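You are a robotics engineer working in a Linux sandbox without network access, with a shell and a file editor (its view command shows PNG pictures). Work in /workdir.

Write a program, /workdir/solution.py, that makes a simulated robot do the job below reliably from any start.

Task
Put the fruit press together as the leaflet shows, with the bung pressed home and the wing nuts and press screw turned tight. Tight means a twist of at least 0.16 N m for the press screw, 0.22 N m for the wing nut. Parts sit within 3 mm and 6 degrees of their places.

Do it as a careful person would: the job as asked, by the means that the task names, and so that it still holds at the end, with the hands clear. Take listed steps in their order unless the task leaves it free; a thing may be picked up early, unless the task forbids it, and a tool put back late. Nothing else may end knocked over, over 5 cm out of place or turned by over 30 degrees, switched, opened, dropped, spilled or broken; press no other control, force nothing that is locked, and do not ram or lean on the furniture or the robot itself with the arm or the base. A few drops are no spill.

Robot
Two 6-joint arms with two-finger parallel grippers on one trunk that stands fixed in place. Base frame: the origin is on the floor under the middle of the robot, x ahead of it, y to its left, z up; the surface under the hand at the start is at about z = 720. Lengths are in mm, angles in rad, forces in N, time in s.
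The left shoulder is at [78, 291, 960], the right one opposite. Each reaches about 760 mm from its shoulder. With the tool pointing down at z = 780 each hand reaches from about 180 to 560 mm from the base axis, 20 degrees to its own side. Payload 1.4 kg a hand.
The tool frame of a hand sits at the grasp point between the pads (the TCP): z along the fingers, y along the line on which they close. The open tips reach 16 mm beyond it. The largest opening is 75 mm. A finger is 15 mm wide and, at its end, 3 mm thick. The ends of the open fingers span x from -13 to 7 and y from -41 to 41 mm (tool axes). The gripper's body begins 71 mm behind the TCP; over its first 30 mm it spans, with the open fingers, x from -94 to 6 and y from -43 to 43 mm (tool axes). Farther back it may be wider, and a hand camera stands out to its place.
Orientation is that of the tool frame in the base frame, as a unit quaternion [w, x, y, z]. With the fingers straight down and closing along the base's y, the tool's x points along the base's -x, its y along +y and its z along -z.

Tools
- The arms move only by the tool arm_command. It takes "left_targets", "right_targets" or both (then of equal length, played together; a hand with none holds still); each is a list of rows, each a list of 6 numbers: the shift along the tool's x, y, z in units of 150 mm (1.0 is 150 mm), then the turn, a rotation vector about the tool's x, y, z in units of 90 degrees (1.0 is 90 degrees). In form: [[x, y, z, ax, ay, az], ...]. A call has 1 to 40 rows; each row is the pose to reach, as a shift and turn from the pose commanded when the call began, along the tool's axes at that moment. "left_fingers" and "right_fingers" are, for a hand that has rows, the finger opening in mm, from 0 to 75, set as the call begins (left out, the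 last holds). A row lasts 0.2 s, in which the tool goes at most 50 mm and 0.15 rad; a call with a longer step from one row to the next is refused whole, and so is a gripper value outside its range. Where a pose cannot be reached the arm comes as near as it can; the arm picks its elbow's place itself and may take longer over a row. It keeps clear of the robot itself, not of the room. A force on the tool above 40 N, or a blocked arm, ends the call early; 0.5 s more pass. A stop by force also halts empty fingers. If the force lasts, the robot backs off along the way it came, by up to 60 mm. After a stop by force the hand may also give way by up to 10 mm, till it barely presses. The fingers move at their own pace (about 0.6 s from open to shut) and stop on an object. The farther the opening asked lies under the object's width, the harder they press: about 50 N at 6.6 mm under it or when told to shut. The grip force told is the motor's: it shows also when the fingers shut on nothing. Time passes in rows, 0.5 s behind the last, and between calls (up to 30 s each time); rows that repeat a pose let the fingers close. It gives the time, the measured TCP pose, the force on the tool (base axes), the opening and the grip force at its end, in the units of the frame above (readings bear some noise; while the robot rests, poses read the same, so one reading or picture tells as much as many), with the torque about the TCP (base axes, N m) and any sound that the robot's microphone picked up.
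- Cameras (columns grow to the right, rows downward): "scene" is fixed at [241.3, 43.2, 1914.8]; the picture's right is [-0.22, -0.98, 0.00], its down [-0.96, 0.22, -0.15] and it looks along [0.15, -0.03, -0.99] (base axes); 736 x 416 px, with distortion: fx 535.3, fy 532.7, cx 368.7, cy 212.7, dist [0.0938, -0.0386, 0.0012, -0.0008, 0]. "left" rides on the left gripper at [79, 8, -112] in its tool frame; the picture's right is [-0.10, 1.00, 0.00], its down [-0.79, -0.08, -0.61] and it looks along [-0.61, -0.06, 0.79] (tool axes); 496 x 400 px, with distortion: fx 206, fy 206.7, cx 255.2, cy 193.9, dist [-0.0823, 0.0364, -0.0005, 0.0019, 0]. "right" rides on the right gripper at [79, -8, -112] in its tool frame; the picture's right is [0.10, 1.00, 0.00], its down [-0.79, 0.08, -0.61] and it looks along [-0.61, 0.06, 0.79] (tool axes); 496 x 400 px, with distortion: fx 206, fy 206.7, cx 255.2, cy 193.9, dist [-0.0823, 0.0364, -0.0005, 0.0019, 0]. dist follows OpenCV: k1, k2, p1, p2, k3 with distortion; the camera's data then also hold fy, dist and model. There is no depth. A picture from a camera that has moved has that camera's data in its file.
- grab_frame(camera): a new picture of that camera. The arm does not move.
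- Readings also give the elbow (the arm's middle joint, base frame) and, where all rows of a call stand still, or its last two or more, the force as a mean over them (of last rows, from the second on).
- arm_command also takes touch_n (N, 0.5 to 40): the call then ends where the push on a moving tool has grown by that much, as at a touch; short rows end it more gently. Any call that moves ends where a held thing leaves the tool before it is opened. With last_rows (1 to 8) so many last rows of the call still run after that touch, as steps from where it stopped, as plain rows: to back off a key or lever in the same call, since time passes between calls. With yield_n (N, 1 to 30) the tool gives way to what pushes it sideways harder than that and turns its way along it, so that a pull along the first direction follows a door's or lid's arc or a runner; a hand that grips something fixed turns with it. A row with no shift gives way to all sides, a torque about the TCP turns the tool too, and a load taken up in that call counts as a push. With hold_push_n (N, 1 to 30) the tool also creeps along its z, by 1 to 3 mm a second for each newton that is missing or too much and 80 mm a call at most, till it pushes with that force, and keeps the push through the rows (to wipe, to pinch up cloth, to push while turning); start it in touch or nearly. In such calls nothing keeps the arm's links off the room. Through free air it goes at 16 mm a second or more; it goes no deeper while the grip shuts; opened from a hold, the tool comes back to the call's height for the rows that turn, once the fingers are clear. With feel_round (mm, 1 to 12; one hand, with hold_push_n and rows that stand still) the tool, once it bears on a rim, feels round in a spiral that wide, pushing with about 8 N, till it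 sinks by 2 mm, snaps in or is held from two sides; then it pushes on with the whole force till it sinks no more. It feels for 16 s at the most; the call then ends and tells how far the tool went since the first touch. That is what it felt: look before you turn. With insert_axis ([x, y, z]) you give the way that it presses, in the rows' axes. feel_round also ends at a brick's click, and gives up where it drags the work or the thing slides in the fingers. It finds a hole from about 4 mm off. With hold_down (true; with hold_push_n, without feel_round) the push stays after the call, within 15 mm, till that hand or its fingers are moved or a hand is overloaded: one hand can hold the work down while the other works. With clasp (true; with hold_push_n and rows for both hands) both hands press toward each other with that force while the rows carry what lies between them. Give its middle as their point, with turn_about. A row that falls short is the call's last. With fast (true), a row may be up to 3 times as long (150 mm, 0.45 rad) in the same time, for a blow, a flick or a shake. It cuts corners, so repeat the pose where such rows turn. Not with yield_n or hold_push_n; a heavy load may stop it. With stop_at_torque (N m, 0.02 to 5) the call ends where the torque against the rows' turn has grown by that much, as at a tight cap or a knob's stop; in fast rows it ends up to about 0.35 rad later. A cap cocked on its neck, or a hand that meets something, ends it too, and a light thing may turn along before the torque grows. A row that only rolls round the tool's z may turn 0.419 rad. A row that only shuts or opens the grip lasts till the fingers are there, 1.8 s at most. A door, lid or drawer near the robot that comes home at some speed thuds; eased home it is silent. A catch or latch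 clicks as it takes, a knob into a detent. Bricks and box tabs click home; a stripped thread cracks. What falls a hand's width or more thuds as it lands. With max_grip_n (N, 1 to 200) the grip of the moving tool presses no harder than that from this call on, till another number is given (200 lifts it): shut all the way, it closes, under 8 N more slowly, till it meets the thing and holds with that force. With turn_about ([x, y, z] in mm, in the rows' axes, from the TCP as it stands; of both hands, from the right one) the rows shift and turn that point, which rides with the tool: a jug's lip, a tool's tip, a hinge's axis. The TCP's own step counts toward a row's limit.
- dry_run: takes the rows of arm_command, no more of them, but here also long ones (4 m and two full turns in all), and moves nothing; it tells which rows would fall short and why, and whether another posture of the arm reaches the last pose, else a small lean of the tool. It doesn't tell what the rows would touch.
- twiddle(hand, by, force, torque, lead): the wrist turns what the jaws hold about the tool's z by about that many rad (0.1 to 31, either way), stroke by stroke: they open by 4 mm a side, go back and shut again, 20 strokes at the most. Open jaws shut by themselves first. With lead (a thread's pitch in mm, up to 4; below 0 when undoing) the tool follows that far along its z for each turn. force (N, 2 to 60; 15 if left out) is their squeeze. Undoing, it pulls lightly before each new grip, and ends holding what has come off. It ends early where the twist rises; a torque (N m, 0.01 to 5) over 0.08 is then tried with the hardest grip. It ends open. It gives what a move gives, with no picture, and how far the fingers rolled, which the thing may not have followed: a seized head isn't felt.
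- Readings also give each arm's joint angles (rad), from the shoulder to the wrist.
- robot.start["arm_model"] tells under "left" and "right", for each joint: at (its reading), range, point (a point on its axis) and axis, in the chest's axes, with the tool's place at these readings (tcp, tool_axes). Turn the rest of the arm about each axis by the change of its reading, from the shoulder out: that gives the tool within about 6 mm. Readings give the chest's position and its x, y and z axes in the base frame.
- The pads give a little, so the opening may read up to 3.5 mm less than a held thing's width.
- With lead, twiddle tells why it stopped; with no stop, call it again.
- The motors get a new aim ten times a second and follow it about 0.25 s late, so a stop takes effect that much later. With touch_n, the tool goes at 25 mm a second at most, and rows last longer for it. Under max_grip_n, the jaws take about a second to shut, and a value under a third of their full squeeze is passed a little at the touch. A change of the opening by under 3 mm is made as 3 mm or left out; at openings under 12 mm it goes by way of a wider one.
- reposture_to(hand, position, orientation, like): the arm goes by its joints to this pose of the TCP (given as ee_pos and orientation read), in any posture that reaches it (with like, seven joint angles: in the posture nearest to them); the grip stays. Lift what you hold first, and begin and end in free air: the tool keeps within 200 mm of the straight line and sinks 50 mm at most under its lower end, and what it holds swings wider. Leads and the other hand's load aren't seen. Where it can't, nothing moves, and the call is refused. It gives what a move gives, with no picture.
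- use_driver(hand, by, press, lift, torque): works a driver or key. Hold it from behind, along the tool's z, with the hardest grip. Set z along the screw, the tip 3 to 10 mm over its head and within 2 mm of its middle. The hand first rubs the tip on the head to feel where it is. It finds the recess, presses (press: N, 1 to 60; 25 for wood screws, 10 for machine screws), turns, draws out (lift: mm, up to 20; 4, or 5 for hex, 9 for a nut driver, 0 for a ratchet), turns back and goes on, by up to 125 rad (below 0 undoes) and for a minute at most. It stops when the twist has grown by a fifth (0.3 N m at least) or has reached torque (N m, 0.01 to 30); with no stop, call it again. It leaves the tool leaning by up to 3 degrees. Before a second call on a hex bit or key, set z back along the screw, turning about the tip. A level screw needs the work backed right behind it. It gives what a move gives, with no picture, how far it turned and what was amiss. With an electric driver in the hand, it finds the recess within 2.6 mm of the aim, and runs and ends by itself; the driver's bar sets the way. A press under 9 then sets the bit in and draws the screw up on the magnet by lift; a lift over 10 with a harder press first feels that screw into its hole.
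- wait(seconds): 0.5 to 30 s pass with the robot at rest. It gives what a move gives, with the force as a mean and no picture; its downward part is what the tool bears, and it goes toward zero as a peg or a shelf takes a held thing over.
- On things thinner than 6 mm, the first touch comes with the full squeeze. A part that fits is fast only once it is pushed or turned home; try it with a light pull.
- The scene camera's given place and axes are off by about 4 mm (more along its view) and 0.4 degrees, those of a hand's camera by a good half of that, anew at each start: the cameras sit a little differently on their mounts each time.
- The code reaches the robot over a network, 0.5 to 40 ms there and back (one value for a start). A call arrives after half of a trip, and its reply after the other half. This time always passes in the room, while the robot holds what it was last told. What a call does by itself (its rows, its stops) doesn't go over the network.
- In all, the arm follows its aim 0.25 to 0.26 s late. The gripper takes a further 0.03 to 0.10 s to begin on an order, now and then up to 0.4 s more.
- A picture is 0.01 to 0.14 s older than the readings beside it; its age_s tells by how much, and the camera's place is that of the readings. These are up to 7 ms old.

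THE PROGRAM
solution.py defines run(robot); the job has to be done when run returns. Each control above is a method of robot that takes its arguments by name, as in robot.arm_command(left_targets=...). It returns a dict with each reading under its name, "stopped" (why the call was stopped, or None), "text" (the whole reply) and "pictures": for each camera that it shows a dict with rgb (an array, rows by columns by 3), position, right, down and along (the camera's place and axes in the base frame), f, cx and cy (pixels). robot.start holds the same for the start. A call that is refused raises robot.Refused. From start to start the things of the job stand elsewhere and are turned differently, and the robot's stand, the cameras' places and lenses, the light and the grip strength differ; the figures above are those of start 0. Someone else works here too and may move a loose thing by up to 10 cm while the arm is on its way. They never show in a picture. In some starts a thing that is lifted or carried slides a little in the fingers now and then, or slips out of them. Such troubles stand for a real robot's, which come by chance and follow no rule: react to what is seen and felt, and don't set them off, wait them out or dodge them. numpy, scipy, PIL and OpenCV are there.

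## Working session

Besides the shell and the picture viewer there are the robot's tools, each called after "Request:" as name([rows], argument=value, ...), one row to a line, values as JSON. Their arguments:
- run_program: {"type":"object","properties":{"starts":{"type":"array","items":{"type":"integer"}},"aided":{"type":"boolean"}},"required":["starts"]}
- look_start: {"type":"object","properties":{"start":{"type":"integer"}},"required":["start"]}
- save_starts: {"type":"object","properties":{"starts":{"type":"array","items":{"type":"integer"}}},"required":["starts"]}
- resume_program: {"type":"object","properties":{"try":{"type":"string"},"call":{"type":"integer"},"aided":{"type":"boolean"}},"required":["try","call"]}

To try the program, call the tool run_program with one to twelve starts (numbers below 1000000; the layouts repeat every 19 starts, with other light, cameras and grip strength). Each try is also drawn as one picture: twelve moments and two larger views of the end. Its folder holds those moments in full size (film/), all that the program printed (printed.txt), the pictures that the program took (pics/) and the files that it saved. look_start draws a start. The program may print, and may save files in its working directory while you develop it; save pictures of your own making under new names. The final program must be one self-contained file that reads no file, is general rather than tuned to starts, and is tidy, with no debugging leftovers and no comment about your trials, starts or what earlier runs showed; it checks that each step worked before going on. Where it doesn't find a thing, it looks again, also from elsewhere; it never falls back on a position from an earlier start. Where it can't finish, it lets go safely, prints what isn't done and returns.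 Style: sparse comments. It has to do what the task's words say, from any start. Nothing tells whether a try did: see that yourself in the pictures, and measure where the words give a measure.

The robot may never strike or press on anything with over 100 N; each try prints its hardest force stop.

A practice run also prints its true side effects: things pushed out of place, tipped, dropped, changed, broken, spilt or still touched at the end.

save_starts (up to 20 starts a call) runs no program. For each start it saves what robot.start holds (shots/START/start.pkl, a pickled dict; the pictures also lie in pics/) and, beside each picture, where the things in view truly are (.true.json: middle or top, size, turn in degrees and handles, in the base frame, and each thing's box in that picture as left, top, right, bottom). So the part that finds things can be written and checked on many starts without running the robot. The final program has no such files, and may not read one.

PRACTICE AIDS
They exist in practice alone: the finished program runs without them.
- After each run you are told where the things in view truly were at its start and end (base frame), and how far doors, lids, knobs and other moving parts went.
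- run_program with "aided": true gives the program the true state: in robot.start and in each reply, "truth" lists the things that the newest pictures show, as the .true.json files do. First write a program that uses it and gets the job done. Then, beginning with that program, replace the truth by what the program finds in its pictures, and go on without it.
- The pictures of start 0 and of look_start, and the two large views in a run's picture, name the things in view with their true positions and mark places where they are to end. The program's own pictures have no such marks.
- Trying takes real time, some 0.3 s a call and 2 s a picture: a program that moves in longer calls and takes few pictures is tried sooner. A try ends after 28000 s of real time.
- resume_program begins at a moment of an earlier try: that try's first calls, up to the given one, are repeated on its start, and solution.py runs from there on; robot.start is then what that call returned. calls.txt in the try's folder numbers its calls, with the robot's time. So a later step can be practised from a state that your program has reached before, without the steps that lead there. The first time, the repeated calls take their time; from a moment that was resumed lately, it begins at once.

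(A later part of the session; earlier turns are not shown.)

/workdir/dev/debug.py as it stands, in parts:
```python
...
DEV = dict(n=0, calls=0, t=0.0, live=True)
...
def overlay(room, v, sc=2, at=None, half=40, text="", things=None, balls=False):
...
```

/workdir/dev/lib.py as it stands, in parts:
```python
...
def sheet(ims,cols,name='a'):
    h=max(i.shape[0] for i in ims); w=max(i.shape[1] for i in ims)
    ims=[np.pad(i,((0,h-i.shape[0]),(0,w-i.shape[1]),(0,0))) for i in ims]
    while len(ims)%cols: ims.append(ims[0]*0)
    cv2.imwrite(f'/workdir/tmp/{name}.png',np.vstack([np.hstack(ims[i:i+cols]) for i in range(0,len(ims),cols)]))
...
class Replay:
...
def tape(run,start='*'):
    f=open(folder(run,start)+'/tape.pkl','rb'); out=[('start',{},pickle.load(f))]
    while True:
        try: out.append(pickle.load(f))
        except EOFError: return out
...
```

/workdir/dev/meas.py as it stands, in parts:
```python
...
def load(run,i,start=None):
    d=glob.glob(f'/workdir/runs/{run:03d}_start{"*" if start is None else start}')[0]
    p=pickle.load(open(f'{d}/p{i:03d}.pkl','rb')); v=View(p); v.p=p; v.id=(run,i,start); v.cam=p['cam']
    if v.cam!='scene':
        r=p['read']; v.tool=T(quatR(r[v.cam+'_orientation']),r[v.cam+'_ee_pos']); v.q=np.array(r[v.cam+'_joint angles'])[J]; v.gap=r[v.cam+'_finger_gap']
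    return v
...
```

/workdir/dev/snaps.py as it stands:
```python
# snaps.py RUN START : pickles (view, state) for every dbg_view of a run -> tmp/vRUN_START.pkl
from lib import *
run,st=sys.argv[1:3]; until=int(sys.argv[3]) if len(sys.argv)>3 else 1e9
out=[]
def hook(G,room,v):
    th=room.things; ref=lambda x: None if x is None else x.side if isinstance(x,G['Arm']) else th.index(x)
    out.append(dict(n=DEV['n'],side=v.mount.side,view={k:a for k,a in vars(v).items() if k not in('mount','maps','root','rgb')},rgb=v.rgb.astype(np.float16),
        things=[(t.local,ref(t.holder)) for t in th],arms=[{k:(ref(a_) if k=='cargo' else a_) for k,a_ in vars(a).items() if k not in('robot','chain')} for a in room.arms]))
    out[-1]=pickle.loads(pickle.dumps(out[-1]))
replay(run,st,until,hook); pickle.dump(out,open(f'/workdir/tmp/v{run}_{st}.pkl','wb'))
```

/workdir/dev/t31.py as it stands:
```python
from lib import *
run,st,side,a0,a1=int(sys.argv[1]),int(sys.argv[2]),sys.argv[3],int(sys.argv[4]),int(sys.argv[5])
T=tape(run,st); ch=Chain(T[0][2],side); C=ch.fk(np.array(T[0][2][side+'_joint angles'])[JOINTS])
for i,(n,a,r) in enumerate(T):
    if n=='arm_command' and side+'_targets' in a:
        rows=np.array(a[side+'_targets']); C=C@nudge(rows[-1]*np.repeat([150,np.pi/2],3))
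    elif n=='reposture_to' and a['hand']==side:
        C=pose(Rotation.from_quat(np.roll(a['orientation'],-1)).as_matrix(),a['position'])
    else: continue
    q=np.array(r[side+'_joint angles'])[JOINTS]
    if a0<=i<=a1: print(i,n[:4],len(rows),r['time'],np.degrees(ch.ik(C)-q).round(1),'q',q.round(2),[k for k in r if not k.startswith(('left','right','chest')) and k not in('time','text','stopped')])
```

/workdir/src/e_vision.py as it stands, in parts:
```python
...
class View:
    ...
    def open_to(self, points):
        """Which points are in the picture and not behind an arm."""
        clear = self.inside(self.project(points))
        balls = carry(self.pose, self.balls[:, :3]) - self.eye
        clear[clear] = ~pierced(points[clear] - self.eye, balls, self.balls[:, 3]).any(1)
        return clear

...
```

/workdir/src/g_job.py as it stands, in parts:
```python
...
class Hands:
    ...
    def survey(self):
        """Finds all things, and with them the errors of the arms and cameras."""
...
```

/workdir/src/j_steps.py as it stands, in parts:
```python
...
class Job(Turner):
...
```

```bash
cd /workdir; cat runs/046_start18/printed.txt | cut -c1-300; cd dev; python3 t31.py 46 18 right 25 37; grep SURVEY -A2 ../runs/046_start18/log.txt | cut -c1-900; python3 - <<'E'
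from lib import *
T=tape(46,18)
for i in (33,34,35,36): print(i,T[i][0],T[i][2]['text'][:900],'\n')
E
```

```text
Stopped, as the arm was stopped. Not done: bung, strainer disc, basket cage, staves, press ram, cross beam, wing nuts, press screw.
While clearing off, the way is out of reach.
While clearing off, the way is out of reach.
While clearing off, the way is out of reach.
25 arm_ 20 38.1 [ 0.  -1.2  0.6  0.9 -0.5 -0.4] q [-0.86  0.09  1.6   1.38  1.51 -0.68] []
26 arm_ 19 71.2 [ 0.   2.4 -2.3  1.3 -0.7  0.4] q [ 0.16  1.11  0.61  0.86  1.47 -0.13] []
28 arm_ 18 76.1 [-0.4 -0.7  0.6  1.   0.6 -0.8] q [-0.85  0.09  1.6   1.38  1.52 -0.67] []
34 arm_ 16 92.3 [-0.   1.  -4.3  0.7 -0.6  0.7] q [-0.16  1.14  0.64  0.87  1.49 -0.1 ] ['stops so far', 'stopped in row 16 (right hand)']
36 repo 16 94.1 [ 0.  -0.6  0.4  0.1 -0.1  0.1] q [-0.16  1.15  0.63  0.87  1.49 -0.11] ['stops so far']
25/11 38 SURVEY base[488.9 -40.6 718.9 yaw -0.2 slant 0.0] rack[532.9 -295.2 721.4 yaw -0.2 slant 0.0] basket cage[509.8 285.4 720.3 yaw 32.6 slant 0.0] cross beam[360.0 -156.9 720.6 yaw 86.6 slant 0.0] press ram[335.0 142.8 720.2 yaw 4.6 slant 0.0] strainer disc[313.8 338.5 720.9 yaw -4.0 slant 0.0] block[382.2 -369.9 719.5 yaw -0.8 slant 0.0] bung[?] leaflet[661.9 145.9 720.0 yaw -2.7 slant 0.0] wing nut[304.3 -418.2 729.1 yaw 20.6 slant 90.0] wing nut[444.7 76.4 728.7 yaw -29.8 slant 90.0] press screw[382.2 -369.9 723.5 yaw 89.2 slant 0.0]
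  left [-0.38  2.9  -1.3   0.08 -0.91  0.07  0.16  0.08  1.2  -1.24 -1.8   1.75  1.59  1.69 -0.07 -0.02 -0.03]
  right [17.68  3.66 -6.49 -0.28 -1.61 -0.27  0.5   0.29  6.37  0.42 -2.9  -0.24  1.17 -0.6   0.05  0.04  0.02]
33 arm_command time: 88.1
left_ee_pos: [227.3, 521.8, 1011.8]
left_orientation: [0.045, -0.089, 0.995, 0.004]
left_contact_force: [1.6, 2.0, 1.2]
left_ft_torque: [0.01, -0.02, -0.01]
left_finger_gap: 75.0
left_gripper_force: 0.1
left_joint angles: [-0.859, 0.093, 0.0, 1.592, 1.388, 1.513, -0.679]
left_elbow: [89.0, 333.9, 1222.9]
right_ee_pos: [225.8, -518.3, 1009.9]
right_orientation: [0.039, 0.088, 0.995, -0.003]
right_contact_force: [2.2, -0.6, 1.4]
right_ft_torque: [0.03, -0.03, -0.04]
right_finger_gap: 75.0
right_gripper_force: 0.0
right_joint angles: [-0.85, 0.086, 0.0, 1.606, 1.389, 1.522, -0.672]
right_elbow: [88.0, -332.0, 1223.1]
left joints allow a turn about the tool's z of: [1.396, -2.967]
chest position: [0.1, -0.2, 960.1]
chest axes: [[1.0, 0.0, 0.0], [0.0, 1.0, 0.0], [0.0, 0.0, 1.0]] 

34 arm_command time: 92.3
left_ee_pos: [227.3, 521.6, 1011.4]
left_orientation: [0.045, -0.089, 0.995, 0.003]
left_contact_force: [-0.5, -0.3, -0.6]
left_mean force: [1.39, 1.12, 0.98]
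left_ft_torque: [0.06, -0.02, 0.0]
left_finger_gap: 75.0
left_gripper_force: 0.0
left_joint angles: [-0.859, 0.093, 0.0, 1.592, 1.388, 1.513, -0.679]
left_elbow: [89.0, 333.9, 1222.9]
right_ee_pos: [640.1, -382.5, 844.0]
right_orientation: [0.244, 0.016, 0.97, 0.008]
right_contact_force: [-1.6, 0.0, -0.7]
right_mean force: [-4.92, 0.81, -1.11]
right_ft_torque: [-0.01, 0.01, -0.03]
right_finger_gap: 75.0
right_gripper_force: 0.1
right_joint angles: [-0.157, 1.143, 0.0, 0.641, 0.873, 1.489, -0.105]
right_elbow: [317.0, -341.0, 1070.1]
right joints allow a turn about the tool's z of: [2.094, -1.92]
chest position: [0.1, -0.2, 960.1]
chest axes: [[1.0, 0.0, 0.0], [0.0, 1.0, 0.0], [0.0, 0.0, 1.0]]
stops so far: 1
stopped in r 

35 wait time: 93.3
left_ee_pos: [227.5, 521.6, 1011.4]
left_orientation: [0.045, -0.089, 0.995, 0.003]
left_contact_force: [-0.3, 0.9, -0.2]
left_mean force: [0.28, -0.1, -0.29]
left_ft_torque: [0.01, -0.02, 0.0]
left_finger_gap: 75.0
left_gripper_force: 0.0
left_joint angles: [-0.859, 0.093, 0.0, 1.592, 1.388, 1.513, -0.679]
left_elbow: [89.0, 333.9, 1222.9]
right_ee_pos: [640.9, -382.8, 845.2]
right_orientation: [0.245, 0.015, 0.969, 0.007]
right_contact_force: [-1.9, 0.6, -1.1]
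right_mean force: [-1.95, 0.3, -0.77]
right_ft_torque: [0.02, 0.01, -0.03]
right_finger_gap: 75.0
right_gripper_force: 0.1
right_joint angles: [-0.157, 1.143, 0.0, 0.637, 0.871, 1.489, -0.105]
right_elbow: [317.0, -341.0, 1070.1]
chest position: [0.1, -0.2, 960.1]
chest axes: [[1.0, 0.0, 0.0], [0.0, 1.0, 0.0], [0.0, 0.0, 1.0]]
stops so far: 1 

36 reposture_to time: 94.1
left_ee_pos: [227.4, 521.6, 1011.4]
left_orientation: [0.045, -0.089, 0.995, 0.003]
left_contact_force: [-0.5, 0.3, 0.2]
left_ft_torque: [0.0, 0.02, 0.0]
left_finger_gap: 75.0
left_gripper_force: 0.1
left_joint angles: [-0.859, 0.093, 0.0, 1.592, 1.388, 1.513, -0.679]
left_elbow: [89.0, 333.9, 1222.9]
right_ee_pos: [641.3, -382.8, 841.6]
right_orientation: [0.244, 0.015, 0.97, 0.007]
right_contact_force: [3.6, -0.4, 0.0]
right_ft_torque: [0.01, -0.01, -0.03]
right_finger_gap: 75.0
right_gripper_force: 0.1
right_joint angles: [-0.157, 1.152, 0.0, 0.632, 0.869, 1.491, -0.106]
right_elbow: [318.0, -340.9, 1066.9]
chest position: [0.1, -0.2, 960.1]
chest axes: [[1.0, 0.0, 0.0], [0.0, 1.0, 0.0], [0.0, 0.0, 1.0]]
stops so far: 1 
```

View /workdir/runs/046_start18/film.png

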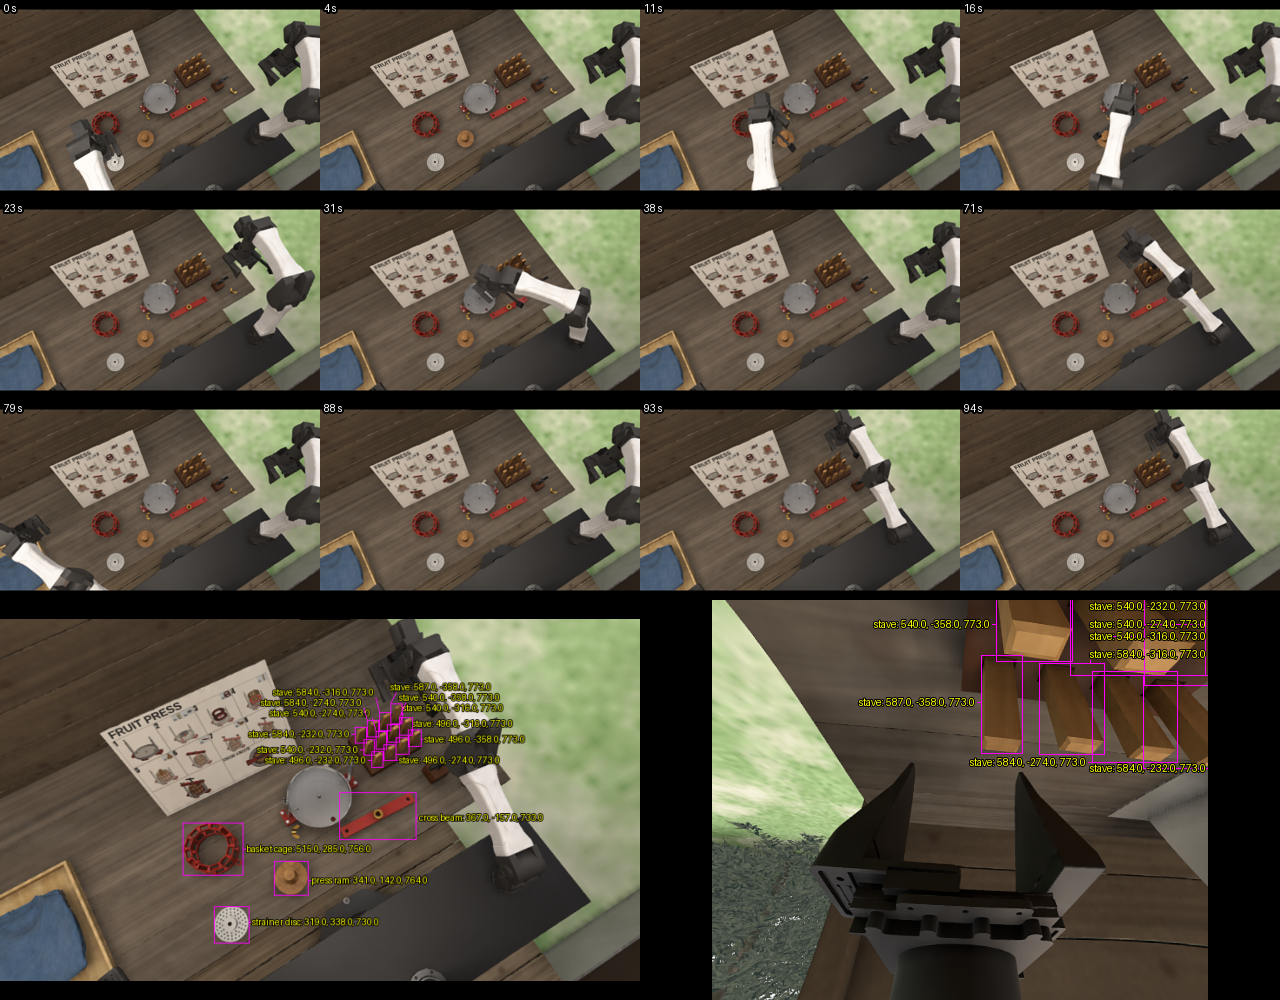

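```bash
cd /workdir; ls shots/18 shots/18/pics; python3 - <<'E'
import json,glob
for f in glob.glob('/workdir/shots/18/pics/*.true.json'):
    d=json.load(open(f)); 
    L=d if isinstance(d,list) else d.get('things',d)
    print(f,[ (t.get('name'),t.get('middle')) for t in L if 'stave' not in t.get('name','')])
E
grep -h 'bung' runs/024_start18/log.txt | head -12 | cut -c1-700; grep 'try bung' runs/046_start18/log.txt | head -20; cat src/e_vision.py
```

```text
shots/18:
pics
start.pkl

shots/18/pics:
000_left.json
000_left.png
000_left.true.json
000_right.json
000_right.png
000_right.true.json
000_scene.json
000_scene.png
000_scene.true.json
/workdir/shots/18/pics/000_scene.true.json [('strainer disc', None), ('basket cage', None), ('press ram', None), ('cross beam', None)]
/workdir/shots/18/pics/000_right.true.json [('strainer disc', None), ('basket cage', None), ('press ram', None), ('cross beam', None)]
/workdir/shots/18/pics/000_left.true.json [('strainer disc', None), ('basket cage', None), ('press ram', None), ('cross beam', None)]
25/11 38   try bung[245.4 -318.5 729.0 yaw -90.0 slant 90.0] 0.20
25/11 38   try bung[245.2 -397.8 729.0 yaw -90.1 slant 90.0] 0.23
25/11 38   try bung[244.5 -469.8 729.0 yaw 89.0 slant 90.0] 0.23
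25/11 38   try bung[573.9 -87.8 729.0 yaw -67.6 slant 90.0] 0.36
25/11 38   try bung[247.0 -103.0 729.0 yaw -90.9 slant 90.0] 0.14
25/11 38 SURVEY base[490.1 -38.5 719.7 yaw -0.3 slant 0.0] rack[533.9 -293.8 720.6 yaw -0.3 slant 0.0] basket cage[512.1 287.3 720.3 yaw 32.4 slant 0.0] cross beam[361.1 -154.8 720.5 yaw 86.5 slant 0.0] press ram[336.8 144.9 720.1 yaw 4.5 slant 0.0] strainer disc[316.1 340.8 720.4 yaw 4.1 slant 0.0] block[383.2 -368.4 719.3 yaw -0.5 slant 0.0] bung[573.9 -87.8 729.0 yaw -67.6 slant 90.0] leaflet[664.2 148.6 720.0 yaw -2.7 slant 0.0] wing nut[306.0 -418.1 728.6 yaw 20.6 slant 90.0] wing nut[446.3 78.5 728.6 yaw -29.3 slant 90.0] press screw[383.2 -368.4 723.3 yaw 89.5 slant 0.0]
25/11 38   try bung[243.6 -333.1 729.0 yaw -0.6 slant 90.0] 0.20
25/11 38   try bung[244.1 -384.9 729.0 yaw -0.7 slant 90.0] 0.26
25/11 38   try bung[244.1 -437.1 729.0 yaw -1.3 slant 90.0] 0.26
25/11 38   try bung[585.6 -121.0 728.9 yaw 19.8 slant 90.2] 0.27
25/11 38   try bung[761.7 -65.1 729.0 yaw -100.0 slant 90.0] 0.20
27/12 71   try bung[624.7 -59.1 729.0 yaw -171.4 slant 90.0] 0.37
27/12 71   try bung[599.8 -44.5 729.0 yaw 120.1 slant 90.0] 0.22
27/12 71   try bung[604.9 -44.8 729.0 yaw 132.2 slant 90.0] 0.19
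27/12 71   try bung[632.9 124.6 729.0 yaw 30.6 slant 90.0] 0.22
30/13 79   try bung[750.7 341.5 729.1 yaw -89.5 slant 90.0] 0.33
32/14 84   try bung[255.5 591.9 729.0 yaw 6.5 slant 90.0] 0.32
32/14 84   try bung[253.1 519.0 729.0 yaw -173.8 slant 90.0] 0.21
32/14 84   try bung[251.0 471.0 729.0 yaw -179.2 slant 90.0] 0.22
32/14 84   try bung[268.2 -104.7 729.1 yaw -173.0 slant 90.0] 0.27
32/14 84   try bung[340.2 -59.0 729.0 yaw 179.1 slant 90.0] 0.13


# ---------------------------------------------------------------- pictures

# Brightness, red to green and green to blue, as logarithms against the table: middle and spread.
COLOURS = {
    "steel": ((0.55, -0.145, -0.15), (0.5, 0.06, 0.06)),
    "brown": ((-0.7, 0.22, 0.2), (0.4, 0.09, 0.14)),
    "wood": ((-0.1, 0.17, 0.34), (0.5, 0.08, 0.11)),
    "red": ((-0.4, 0.8, 0.0), (0.9, 0.35, 0.2)),
    "black": ((-0.7, -0.11, -0.12), (0.45, 0.07, 0.07)),
    "brass": ((0.2, 0.06, 0.55), (0.9, 0.09, 0.22)),
    "cream": ((0.85, -0.12, -0.02), (0.35, 0.06, 0.07)),
}
WORK_AREA = (240.0, 770.0, -470.0, 620.0)


def around(point, half):
    return point[0] - half, point[0] + half, point[1] - half, point[1] + half


class View:
    def __init__(self, picture, mount, q, balls):
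        self.mount, self.q, self.balls, self.correction = mount, q, balls, mount.correction
        self.pose = self.camera(mount.errors)
        self.focal = np.array([picture["f"], picture.get("fy", picture["f"])])
        self.centre = np.array([picture["cx"], picture["cy"]], float)
        self.dist = np.array(picture.get("dist", np.zeros(5)), float)
        self.rgb = cv2.GaussianBlur(picture["rgb"].astype(np.float32), (0, 0), 0.6)
        self.root = np.sqrt(self.rgb + 10)
        self.size = np.array(self.rgb.shape[1::-1])
        self.maps = {}

    def camera(self, errors):
        return self.correction @ self.mount.camera(self.q, errors)

    @property
    def eye(self):
        return self.pose[:3, 3]

    def project(self, points):
        local = (points - self.eye) @ self.pose[:3, :3]
        depth = np.maximum(local[..., 2], 1e-3)
        x, y = (np.clip(local[..., i] / depth, -2, 2) for i in (0, 1))
        k1, k2, p1, p2, k3 = self.dist
        r = x * x + y * y
        g = np.maximum(1 + r * (k1 + r * (k2 + r * k3)), 0.7) + 2 * (p1 * y + p2 * x)
        return np.stack([x * g + p2 * r, y * g + p1 * r], -1) * self.focal + self.centre

    def inside(self, uv):
        return ((uv > 3) & (uv < self.size - 4)).all(-1)

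    def open_to(self, points):
        """Which points are in the picture and not behind an arm."""
        clear = self.inside(self.project(points))
        balls = carry(self.pose, self.balls[:, :3]) - self.eye
        clear[clear] = ~pierced(points[clear] - self.eye, balls, self.balls[:, 3]).any(1)
        return clear

    def sample(self, image, uv, method=cv2.INTER_LINEAR):
        uv = uv.astype(np.float32)
        return np.concatenate([cv2.remap(image, uv[i:i + 30000], None, method) for i in range(0, len(uv), 30000)])

    def pixel_size(self, point):
        return np.linalg.norm(point - self.eye) / self.focal[0]

    def table_tone(self):
        table = at_height(grid(np.arange(290, 660, 15), np.arange(-400, 500, 15)), TABLE)
        return np.median(np.log(self.sample(self.rgb, self.project(table[self.open_to(table)])[None])[0] + 8), 0)

    def colour(self, name):
        """How much each pixel looks like the colour, 0 to 1."""
        if "tone" not in self.maps:
            logs = np.log(self.rgb + 8) - self.mount.tone
            self.maps["tone"] = logs @ np.float32([[1 / 3, 1, 0], [1 / 3, -1, 1], [1 / 3, 0, -1]])
        if name not in self.maps:
            middle, width = np.float32(COLOURS[name])
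            self.maps[name] = np.exp(-0.25 * (((self.maps["tone"] - middle) / width) ** 2).sum(2) ** 1.5)
        return self.maps[name]

    def grain(self, blur):
        """The direction of the edge at each pixel, as a vector at twice its angle."""
        if blur not in self.maps:
            gx, gy = (cv2.Sobel(self.root, -1, i, 1 - i) / 8 for i in (1, 0))
            tensor = np.dstack([(gx * gx - gy * gy).sum(2), 2 * (gx * gy).sum(2), (gx * gx + gy * gy).sum(2)])
            tensor /= tensor[..., 2:] + 0.12
            self.maps[blur] = cv2.GaussianBlur(tensor[..., :2], (0, 0), blur)
        return self.maps[blur]

    def normals(self, points, tangents):
        along = unit(self.project(points + 0.5 * tangents) - self.project(points))
        return along[..., ::-1] * [-1, 1]

    def support(self, points, normals, blur):
        """Summed agreement of the picture with each set of edge points."""
        grain = self.sample(self.grain(blur), self.project(points).reshape(-1, points.shape[-2], 2))
        nx, ny = np.moveaxis(normals, -1, 0)
        grain = grain.reshape(points.shape[:-1] + (2,))
        return (grain[..., 0] * (nx * nx - ny * ny) + grain[..., 1] * 2 * nx * ny).sum(-1)

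    def match(self, uv, normals, reach):
        """How far along its normal the nearest clear edge lies from each point, and how clear it is."""
        steps = np.arange(-reach - 1.5, reach + 1.51, 0.5)
        lines = uv[:, None] + normals[:, None] * steps[:, None]
        along = normals[:, None, ::-1] * [1, -1]
        profile = sum(self.sample(self.root, lines + k * along, cv2.INTER_CUBIC) for k in (-1, 0, 1)) / 3
        slope = np.linalg.norm(profile[:, 2:] - profile[:, :-2], axis=2)
        peak = (slope[:, 1:-1] >= slope[:, 2:]) & (slope[:, 1:-1] > slope[:, :-2])
        merit = peak * np.minimum(slope[:, 1:-1], 1.5) * np.exp(-(steps[2:-2] / reach) ** 2)
        i, j = np.arange(len(uv)), merit.argmax(1) + 1
        a, b, c = slope[i, j - 1], slope[i, j], slope[i, j + 1]
        fine = np.clip(0.25 * (a - c) / np.minimum(a - 2 * b + c, -1e-6), -0.5, 0.5)
        return steps[j + 1] + fine, peak.any(1) * np.clip((b - 0.15) / 0.5, 0, 1)


class Room:
    """What stands where, and the fitting of that to pictures."""

    def __init__(self, arms):
        self.arms, self.things = arms, []

    def add(self, part, local=None, holder=None):
        self.things.append(Thing(part, local, holder))
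        return self.things[-1]

    def known(self):
        return [thing for thing in self.things if thing.found]

    def hidden(self, eye, points, things):
        hidden = np.zeros(len(points), bool)
        if things:
            poses = np.array([thing.pose for thing in things])
            middles = carry(poses, [[thing.part.middle] for thing in things])[:, 0]
            near = pierced(points - eye, middles - eye, np.array([thing.part.size for thing in things]))
            for thing, M, rays in zip(things, inv(poses), near.T):
                rays = rays & ~hidden
                if rays.any():
                    hidden[rays] = thing.part.hides(carry(M, eye), carry(M, points[rays]))
        return hidden

    def covered(self, view, points, things=None):
        covered = ~view.open_to(points)
        covered[~covered] = self.hidden(view.eye, points[~covered], self.known() if things is None else things)
        return covered

    def outline(self, view, things):
        """The edge points of things that the view shows, their directions and whose they are."""
        points, tangents, owners = [np.zeros((0, 3))], [np.zeros((0, 3))], [np.zeros(0, int)]
        for k, thing in enumerate(things):
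            M = thing.pose
            p, t = thing.part.edges(carry(inv(M), view.eye))
            points.append(carry(M, p))
            tangents.append(t @ M[:3, :3].T)
            owners.append(np.full(len(p), k))
        points, tangents, owners = np.vstack(points), np.vstack(tangents), np.concatenate(owners)
        shown = ~self.covered(view, points) & (np.abs((unit(points - view.eye) * tangents).sum(1)) < 0.985)
        return points[shown], tangents[shown], owners[shown]

    def family(self, thing):
        return [other for other in self.known() if other.rides(thing)]

    def agreement(self, views, *things):
        """How well the views bear the things out, 0 to 1, and how many edge points they show of them."""
        hits, count = 0.0, 0
        for view in views:
            points, tangents, _ = self.outline(view, things)
            if len(points):
                normals = view.normals(points, tangents)
                gap, weight = view.match(view.project(points), normals, 1.5)
                grain = view.sample(view.grain(0.5), view.project(points)[None])[0]
                lined_up = (grain * np.c_[normals[:, 0] ** 2 - normals[:, 1] ** 2, 2 * normals.prod(1)]).sum(1)
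                hits += ((weight > 0.05) * (lined_up > 0.5 * np.linalg.norm(grain, axis=1)) * np.exp(-(gap / 0.9) ** 4)).sum()
                count += len(points)
        return hits / (count + 3), count

    def hues(self, views, thing, spots, screens):
        """For each spot of the thing that the screens leave in sight, how much it has the thing's colour."""
        values, spots = [], carry(thing.pose, spots)
        for view in views if len(spots) else []:
            shown = spots[~self.covered(view, spots, screens)]
            if len(shown):
                values += list(view.sample(view.colour(thing.part.colour), view.project(shown)[None])[0])
        return np.array(values)

    def tint(self, views, thing):
        values = self.hues(views, thing, thing.part.spots, [other for other in self.known() if other is not thing])
        return values.sum() / (len(values) + 1)

    def shade(self, views, point):
        """How bright a small spot is against the surface round it, as a logarithm."""
        probes, ratios = point + at_height(np.r_[ngon(2, 4), ngon(10, 8)], 0), [0.0]
        for view in views:
            if view.open_to(probes).all():
                light = np.log(view.sample(view.rgb, view.project(probes)[None])[0].mean(1) + 8)
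                ratios.append(light[:4].mean() - np.median(light[4:]))
        return np.mean(ratios)

    def adjust(self, views, movers, marks=(), reaches=(3, 2, 1.5), learn=False):
        """Fits the movers (thing: spread) to the views. With marks, things that stay, it fits the cameras too."""
        things = [t for t in self.known() if t in marks or any(t.rides(mover) for mover in movers)]
        cameras = learn or bool(marks)
        mounts = list(dict.fromkeys(view.mount for view in views)) if cameras else []
        bases = {**movers, **{m: np.linalg.cholesky(m.doubt) for m in mounts},
                 **{view: view.mount.jitter for view in views if cameras}}
        ends = np.cumsum([basis.shape[1] for basis in bases.values()])
        slot = {key: slice(end - basis.shape[1], end) for (key, basis), end in zip(bases.items(), ends)}
        x, first = np.zeros(ends[-1]), {thing: thing.pose for thing in movers}
        links = {view: np.zeros((6, len(x))) for view in views}
        given = {view: view.camera(view.mount.errors) for view in views}
        for view in views if cameras else []:
            probes = [view.camera(view.mount.errors + 0.01 * d) for d in bases[view.mount].T]
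            links[view][:, slot[view.mount]] = 100 * displacement(given[view], np.array(probes)).T
            links[view][:, slot[view]] = bases[view]
        if cameras:
            stack = np.vstack([links[view] / np.repeat([1, 0.003], 3)[:, None] for view in views])
            moved = np.concatenate([displacement(given[view], view.pose) / np.repeat([1, 0.003], 3) for view in views])
            x = np.linalg.solve(stack.T @ stack + 1e-3 * np.eye(len(x)), stack.T @ moved)

        def apply():
            for thing, basis in movers.items():
                thing.put(displaced(first[thing], basis @ x[slot[thing]]), thing.holder)
            for view in views if cameras else []:
                errors = view.mount.errors + bases[view.mount] @ x[slot[view.mount]]
                view.pose = displaced(view.camera(errors), bases[view] @ x[slot[view]])

        information = np.eye(len(x))
        for reach in reaches:
            found = {}
            for view in views:
                points, tangents, owners = self.outline(view, things)
                if len(points):
                    uv, normals = view.project(points), view.normals(points, tangents)
                    gap, weight = view.match(uv, normals, reach)
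                    local = inv(np.array([t.pose for t in things]))[owners] @ np.c_[points, np.ones(len(uv))][..., None]
                    found[view] = local, owners, uv + normals * gap[:, None], normals, weight
            for _ in range(2):
                information, pull = np.eye(len(x)), -x
                poses = np.array([thing.pose for thing in things])
                for view, (local, owners, target, normals, weight) in found.items():
                    points = (poses[owners] @ local)[:, :3, 0]
                    uv = view.project(points)
                    gap = ((target - uv) * normals).sum(1)
                    rate = np.stack([((view.project(points + d) - uv) * normals).sum(1) for d in 0.1 * np.eye(3)], 1) * 10
                    J = -np.c_[rate, np.cross(points - view.eye, rate)] @ links[view]
                    for thing, basis in movers.items():
                        own = np.array([t.rides(thing) for t in things])[owners]
                        J[own, slot[thing]] = np.c_[rate, np.cross(points - thing.pose[:3, 3], rate)][own] @ basis
                    w = weight / (1 + (gap / (0.3 * reach)) ** 2) ** 2 / 0.6 ** 2
                    information = information + J.T @ (J * w[:, None])
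                    pull = pull + J.T @ (w * gap)
                x = x + np.linalg.solve(information, pull)
                apply()
        doubt = np.linalg.inv(information)
        for mount in mounts if learn else []:
            mount.errors = mount.errors + bases[mount] @ x[slot[mount]]
            mount.doubt = bases[mount] @ doubt[slot[mount], slot[mount]] @ bases[mount].T

    def swivel(self, view, things, limit):
        """Turns the view's camera, by up to limit degrees, to where it best shows the things."""
        for half, step, blur in ((limit, 0.9, 2.5), (1.0, 0.33, 1.0)):
            points, tangents, _ = self.outline(view, things)
            if len(points) < 30:
                return
            thin = len(points) // 160 + 1
            points, tangents = points[::thin], tangents[::thin]
            spins = turn(np.radians(grid(span(half, step), span(half, step), span(half, 2 * step))) @ view.pose[:3, :3].T)
            scores = view.support((points - view.eye) @ spins + view.eye, view.normals(points, tangents), blur)
            view.pose = pose(spins[scores.argmax()] @ view.pose[:3, :3], view.eye)

    def choose(self, views, thing, poses, blur):
        """Puts the thing at the one of these poses that the views bear out best."""
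        moves, scores = poses @ inv(thing.pose), np.zeros(len(poses))
        for view in views:
            points, tangents, _ = self.outline(view, self.family(thing))
            if len(points) > 5:
                thin = len(points) // 100 + 1
                for i in range(0, len(poses), 1500):
                    M = moves[i:i + 1500]
                    moved = carry(M, points[::thin])
                    normals = view.normals(moved, tangents[::thin] @ np.swapaxes(M[:, :3, :3], 1, 2))
                    scores[i:i + 1500] += view.support(moved, normals, blur)
        if scores.any():
            thing.put(poses[scores.argmax()], thing.holder)

    def best_views(self, views, point, size, n=3):
        """The views that show the place most closely."""
        probes = point + np.r_[at_height(ngon(0.6 * size, 6), 0), [12 * UP]]
        merits = [(~self.covered(view, probes)).mean() ** 2 / view.pixel_size(point) for view in views]
        return [views[i] for i in np.argsort(merits)[::-1][:n] if merits[i] > 0]

    def vacant(self, view):
        """The pixels that show none of the known things."""
        mask = np.ones(view.rgb.shape[:2], np.uint8)
        for thing in self.known():
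            for solid in thing.part.solids:
                corners = carry(thing.pose, solid)
                if ((corners - view.eye) @ view.pose[:3, 2]).min() > 20:
                    cv2.fillConvexPoly(mask, cv2.convexHull(np.int32(view.project(corners).round())), 0)
        return np.float32(cv2.erode(mask, np.ones((3, 3))))

    def hints(self, views, thing, area, level):
        """Places in the area where the colours suggest the thing, best first, each with a way to lie."""
        x0, x1, y0, y1 = area
        step = 1.5 if thing.part.small else 3.0
        xs, ys = np.arange(x0, x1, step), np.arange(y0, y1, step)
        places, hints = grid(xs, ys), []
        masks = [self.vacant(view) if level == TABLE else np.ones_like(view.rgb[..., 0]) for view in views]
        for rest, period, face in thing.part.rests:
            points = at_height(places, level + face)
            coarse = points.reshape(len(xs), len(ys), 3)[2::4, 2::4]
            total, weights = 0.0, 5e-2
            for view, mask in zip(views, masks):
                shown = np.float32(view.open_to(coarse.reshape(-1, 3))).reshape(coarse.shape[:2])
                if shown.any():
                    uv = view.project(points).reshape(len(xs), len(ys), 2)
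                    weight = cv2.resize(shown, uv.shape[1::-1]) * view.sample(mask, uv) / view.pixel_size(points.mean(0))
                    total, weights = total + weight * view.sample(view.colour(thing.part.colour), uv), weights + weight
            if np.ndim(total) == 0:
                break
            plan, best = np.float32(total / weights), np.zeros((len(xs), len(ys)), np.float32)
            half = int(thing.part.size / step) + 8
            for yaw in np.arange(0, period or 1, 15):
                mask = np.zeros((2 * half + 1,) * 2, np.uint8)
                for solid in thing.part.solids:
                    corners = carry(pose(rz(yaw)) @ rest, solid)[:, 1::-1] / step + half
                    cv2.fillConvexPoly(mask, cv2.convexHull(np.int32(corners.round())), 1)
                ring = cv2.dilate(mask, np.ones((11, 11))) - cv2.dilate(mask, np.ones((3, 3)))
                best = np.maximum(best, cv2.filter2D(plan, -1, np.float32(mask / mask.sum() - 0.8 * ring / ring.sum())))
            peaks = np.flatnonzero((best == cv2.dilate(best, np.ones((13, 13)))) & (best > 0.06))
            hints += [(best.flat[i], places[i], rest, period) for i in peaks]
        return [hint[1:] for hint in sorted(hints, key=lambda hint: -hint[0])]

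    def try_at(self, views, thing, place, rest, period, level, half):
        """Tries all turns and small shifts of the thing about a place, and leaves it at the best."""
        pixel = min(view.pixel_size(np.r_[place, level]) for view in views)
        step = max(1.5 * pixel, half / 5)
        shifts = at_height(grid(span(half, step), span(half, step)), 0)
        turns = span(15, min(15, np.degrees(1.5 * step / thing.part.size))) if period else np.zeros(1)
        best = (-np.inf,)
        for yaw in np.arange(0, period or 1, 30):
            thing.put(pose(rz(yaw), (*place, level)) @ rest)
            centre, scores, count = np.r_[place, level], 0.0, 15
            for view in views:
                points, tangents, _ = self.outline(view, self.family(thing))
                if len(points):
                    thin = len(points) // 120 + 1
                    spun = (points[::thin] - centre) @ np.swapaxes(rz(turns), 1, 2) + centre
                    normals = view.normals(spun, tangents[::thin] @ np.swapaxes(rz(turns), 1, 2))
                    scores = scores + view.support(spun[:, None] + shifts[:, None], normals[:, None], 1.0)
                    count += spun.shape[1]
            if count > 15 and scores.max() / count > best[0]:
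                i, j = np.unravel_index(scores.argmax(), scores.shape)
                best = scores.max() / count, pose(rz(yaw + turns[i]), centre + shifts[j]) @ rest
        if len(best) > 1:
            thing.put(best[1])

    def merit(self, views, thing):
        fit, count = self.agreement(views, thing)
        return fit * min(1.0, 0.5 + self.tint(views, thing) / 0.4) * min(1.0, count / 50 if len(views) > 1 else count / 25)

    def absent(self, view, thing):
        """Whether the view plainly shows the thing's place without it."""
        others, place = [other for other in self.known() if not other.rides(thing)], thing.local
        if self.covered(view, carry(thing.pose, thing.part.spots), others).mean() > 0.3 or self.tint([view], thing) > 0.08:
            return False
        fit = self.agreement([view], thing)[0]
        self.adjust([view], {thing: spread(3, 3, 1, az=3)}, reaches=(6, 4, 2))
        fit, thing.local = max(fit, self.agreement([view], thing)[0] - 0.1), place
        return fit < 0.2

    def refine(self, views, thing, reaches=(3, 2, 1.5)):
        """Fits a thing that rests on something level, also in the turns that look alike, and tells how well it fits."""
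        freedom = np.c_[spread(4, 4, 0.4, az=8), spread_about(thing.pose, thing.pose, az=5 * thing.part.small)]
        self.adjust(views, {thing: freedom}, reaches=reaches)
        first, floor, results = thing.pose, thing.corners[:, 2].min(), []
        shifts = pose(p=at_height(grid(span(5, 1), span(5, 1)), 0))
        for other in [None] + [np.eye(4)] * thing.part.small + thing.part.alike:
            if other is not None:
                thing.put(first @ other, thing.holder)
                if thing.corners[:, 2].min() < floor - 1:
                    continue
                if thing.part.small:
                    self.choose(views, thing, shifts @ thing.pose, 1.0)
                self.adjust(views, {thing: freedom}, reaches=reaches)
            fit, count = self.agreement(views, thing)
            signs = self.hues(views, thing, thing.part.telltale, self.known()) - 0.3
            stays = other is None or np.trace(other) > 3.99
            results.append(((fit - 0.3) * count + 8 * signs.sum() + 30 * self.tint(views, thing) + 5 * stays, thing.local))
        dbg("  alike", np.array([result[0] for result in results])) if thing.part.alike else None
        thing.local = max(results, key=lambda result: result[0])[1]
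        return self.merit(views, thing)

    def search(self, views, thing, area=WORK_AREA, level=TABLE, least=0.42, shun=()):
        """Looks for the thing, unless it is borne out best where it is. If it isn't found, it keeps no place."""
        best, known = (least, None), thing.pose if thing.found else None
        thing.local = thing.holder = None
        taken = self.known()
        hints = [hint for hint in self.hints(views, thing, area, level)
                 if self.room_at(np.r_[hint[0], level + 5], taken) > 0
                 and all(np.linalg.norm(hint[0] - place[:2]) > 15 for place in shun)]
        for hint in [None] * (known is not None) + hints[:5]:
            thing.local = None
            near = self.best_views(views, np.r_[hint[0] if hint else known[:2, 3], level + 15], thing.part.size)
            if not near:
                continue
            if hint:
                self.try_at(near, thing, *hint, level, 6 + thing.part.size / 8)
            else:
                thing.put(known)
            merit = self.refine(near, thing)
            dbg("  try", thing, merit)
            if merit > best[0] and self.room_at(carry(thing.pose, thing.part.spots), taken) > -1.5:
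                best = merit, thing.pose
            if best[0] > 0.62:
                break
        thing.local = best[1]
        return thing.found

    def room_at(self, points, things):
        points = np.atleast_2d(points)
        return self.clearance(np.c_[points, np.zeros(len(points))], things, floor=False)

    def clearance(self, balls, things, cap=40.0, floor=True):
        """The least distance of each set of balls from the things and the table."""
        flat = balls.reshape(-1, 4)
        gaps = np.minimum(flat[:, 2] - flat[:, 3] - TABLE, cap) if floor else np.full(len(flat), cap)
        for thing in things:
            reach = thing.part.size + cap + flat[:, 3]
            near = np.flatnonzero(((flat[:, :3] - thing.middle) ** 2).sum(1) < reach ** 2)
            for frame, (hx, hy, hz, corner, wall) in thing.part.bulk if len(near) else []:
                x, y, z = (np.abs(carry(inv(thing.pose @ frame), flat[near, :3])) - [hx - corner, hy - corner, hz]).T
                side = np.hypot(np.maximum(x, 0), np.maximum(y, 0)) + np.minimum(np.maximum(x, y), 0) - corner
                side = np.maximum(side, -side - wall)
                gap = np.hypot(np.maximum(side, 0), np.maximum(z, 0)) + np.minimum(np.maximum(side, z), 0)
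                gaps[near] = np.minimum(gaps[near], gap - flat[near, 3])
        return gaps.reshape(balls.shape[:-1]).min(-1)
```

```bash
cd /workdir/dev; cat snaps.py ov.py; cat > t40.py <<'E'
from lib import *
run,st=int(sys.argv[1]),int(sys.argv[2]); P=np.array([float(a) for a in sys.argv[3:6]])
import io
views=[]
orig=Hands.view
def keep(self,p,arm=None):
    v=orig(self,p,arm); views.append(v); return v
Hands.view=keep
h=Job(Replay(run,st)); DEV['log']=io.StringIO()
try: h.survey()
except (End,Exception) as e: print('end',repr(e))
ims=[]
for k,v in enumerate(views):
    if v.open_to(P[None])[0]:
        sc=8 if v.mount.side=='scene' else 5
        ims.append(overlay(h.room,v,sc,P,200//sc,'%d %s'%(k,v.mount.side),things=[]))
sheet(ims,4)
E
python3 t40.py 46 18 574 -88 729
```

```text
# snaps.py RUN START : pickles (view, state) for every dbg_view of a run -> tmp/vRUN_START.pkl
from lib import *
run,st=sys.argv[1:3]; until=int(sys.argv[3]) if len(sys.argv)>3 else 1e9
out=[]
def hook(G,room,v):
    th=room.things; ref=lambda x: None if x is None else x.side if isinstance(x,G['Arm']) else th.index(x)
    out.append(dict(n=DEV['n'],side=v.mount.side,view={k:a for k,a in vars(v).items() if k not in('mount','maps','root','rgb')},rgb=v.rgb.astype(np.float16),
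        things=[(t.local,ref(t.holder)) for t in th],arms=[{k:(ref(a_) if k=='cargo' else a_) for k,a_ in vars(a).items() if k not in('robot','chain')} for a in room.arms]))
    out[-1]=pickle.loads(pickle.dumps(out[-1]))
replay(run,st,until,hook); pickle.dump(out,open(f'/workdir/tmp/v{run}_{st}.pkl','wb'))
import sys,cv2,glob,numpy as np
# ov.py RUN START cols scale n1 n2 ...  (optional crop via env C=x0,y0,x1,y1 in picture px)
import os
d=glob.glob('/workdir/runs/%03d_start%s'%(int(sys.argv[1]),sys.argv[2]))[0]; cols=int(sys.argv[3]); sc=float(sys.argv[4]); ims=[]
for n in sys.argv[5:]:
    a=cv2.imread(d+'/o%03d.jpg'%int(n))
    if os.environ.get('C'): x0,y0,x1,y1=[3*int(v) for v in os.environ['C'].split(',')]; a=a[y0:y1,x0:x1].copy(); cv2.putText(a,n,(3,30),0,1,(0,255,255),2)
    ims.append(cv2.resize(a,None,fx=sc/3,fy=sc/3,interpolation=cv2.INTER_AREA))
h=max(i.shape[0] for i in ims); w=max(i.shape[1] for i in ims); ims=[np.pad(i,((0,h-i.shape[0]),(0,w-i.shape[1]),(0,0))) for i in ims]
while len(ims)%cols: ims.append(ims[0]*0)
cv2.imwrite('/workdir/tmp/a.png',np.vstack([np.hstack(ims[i:i+cols]) for i in range(0,len(ims),cols)]))
end Failed('the arm was stopped')
```

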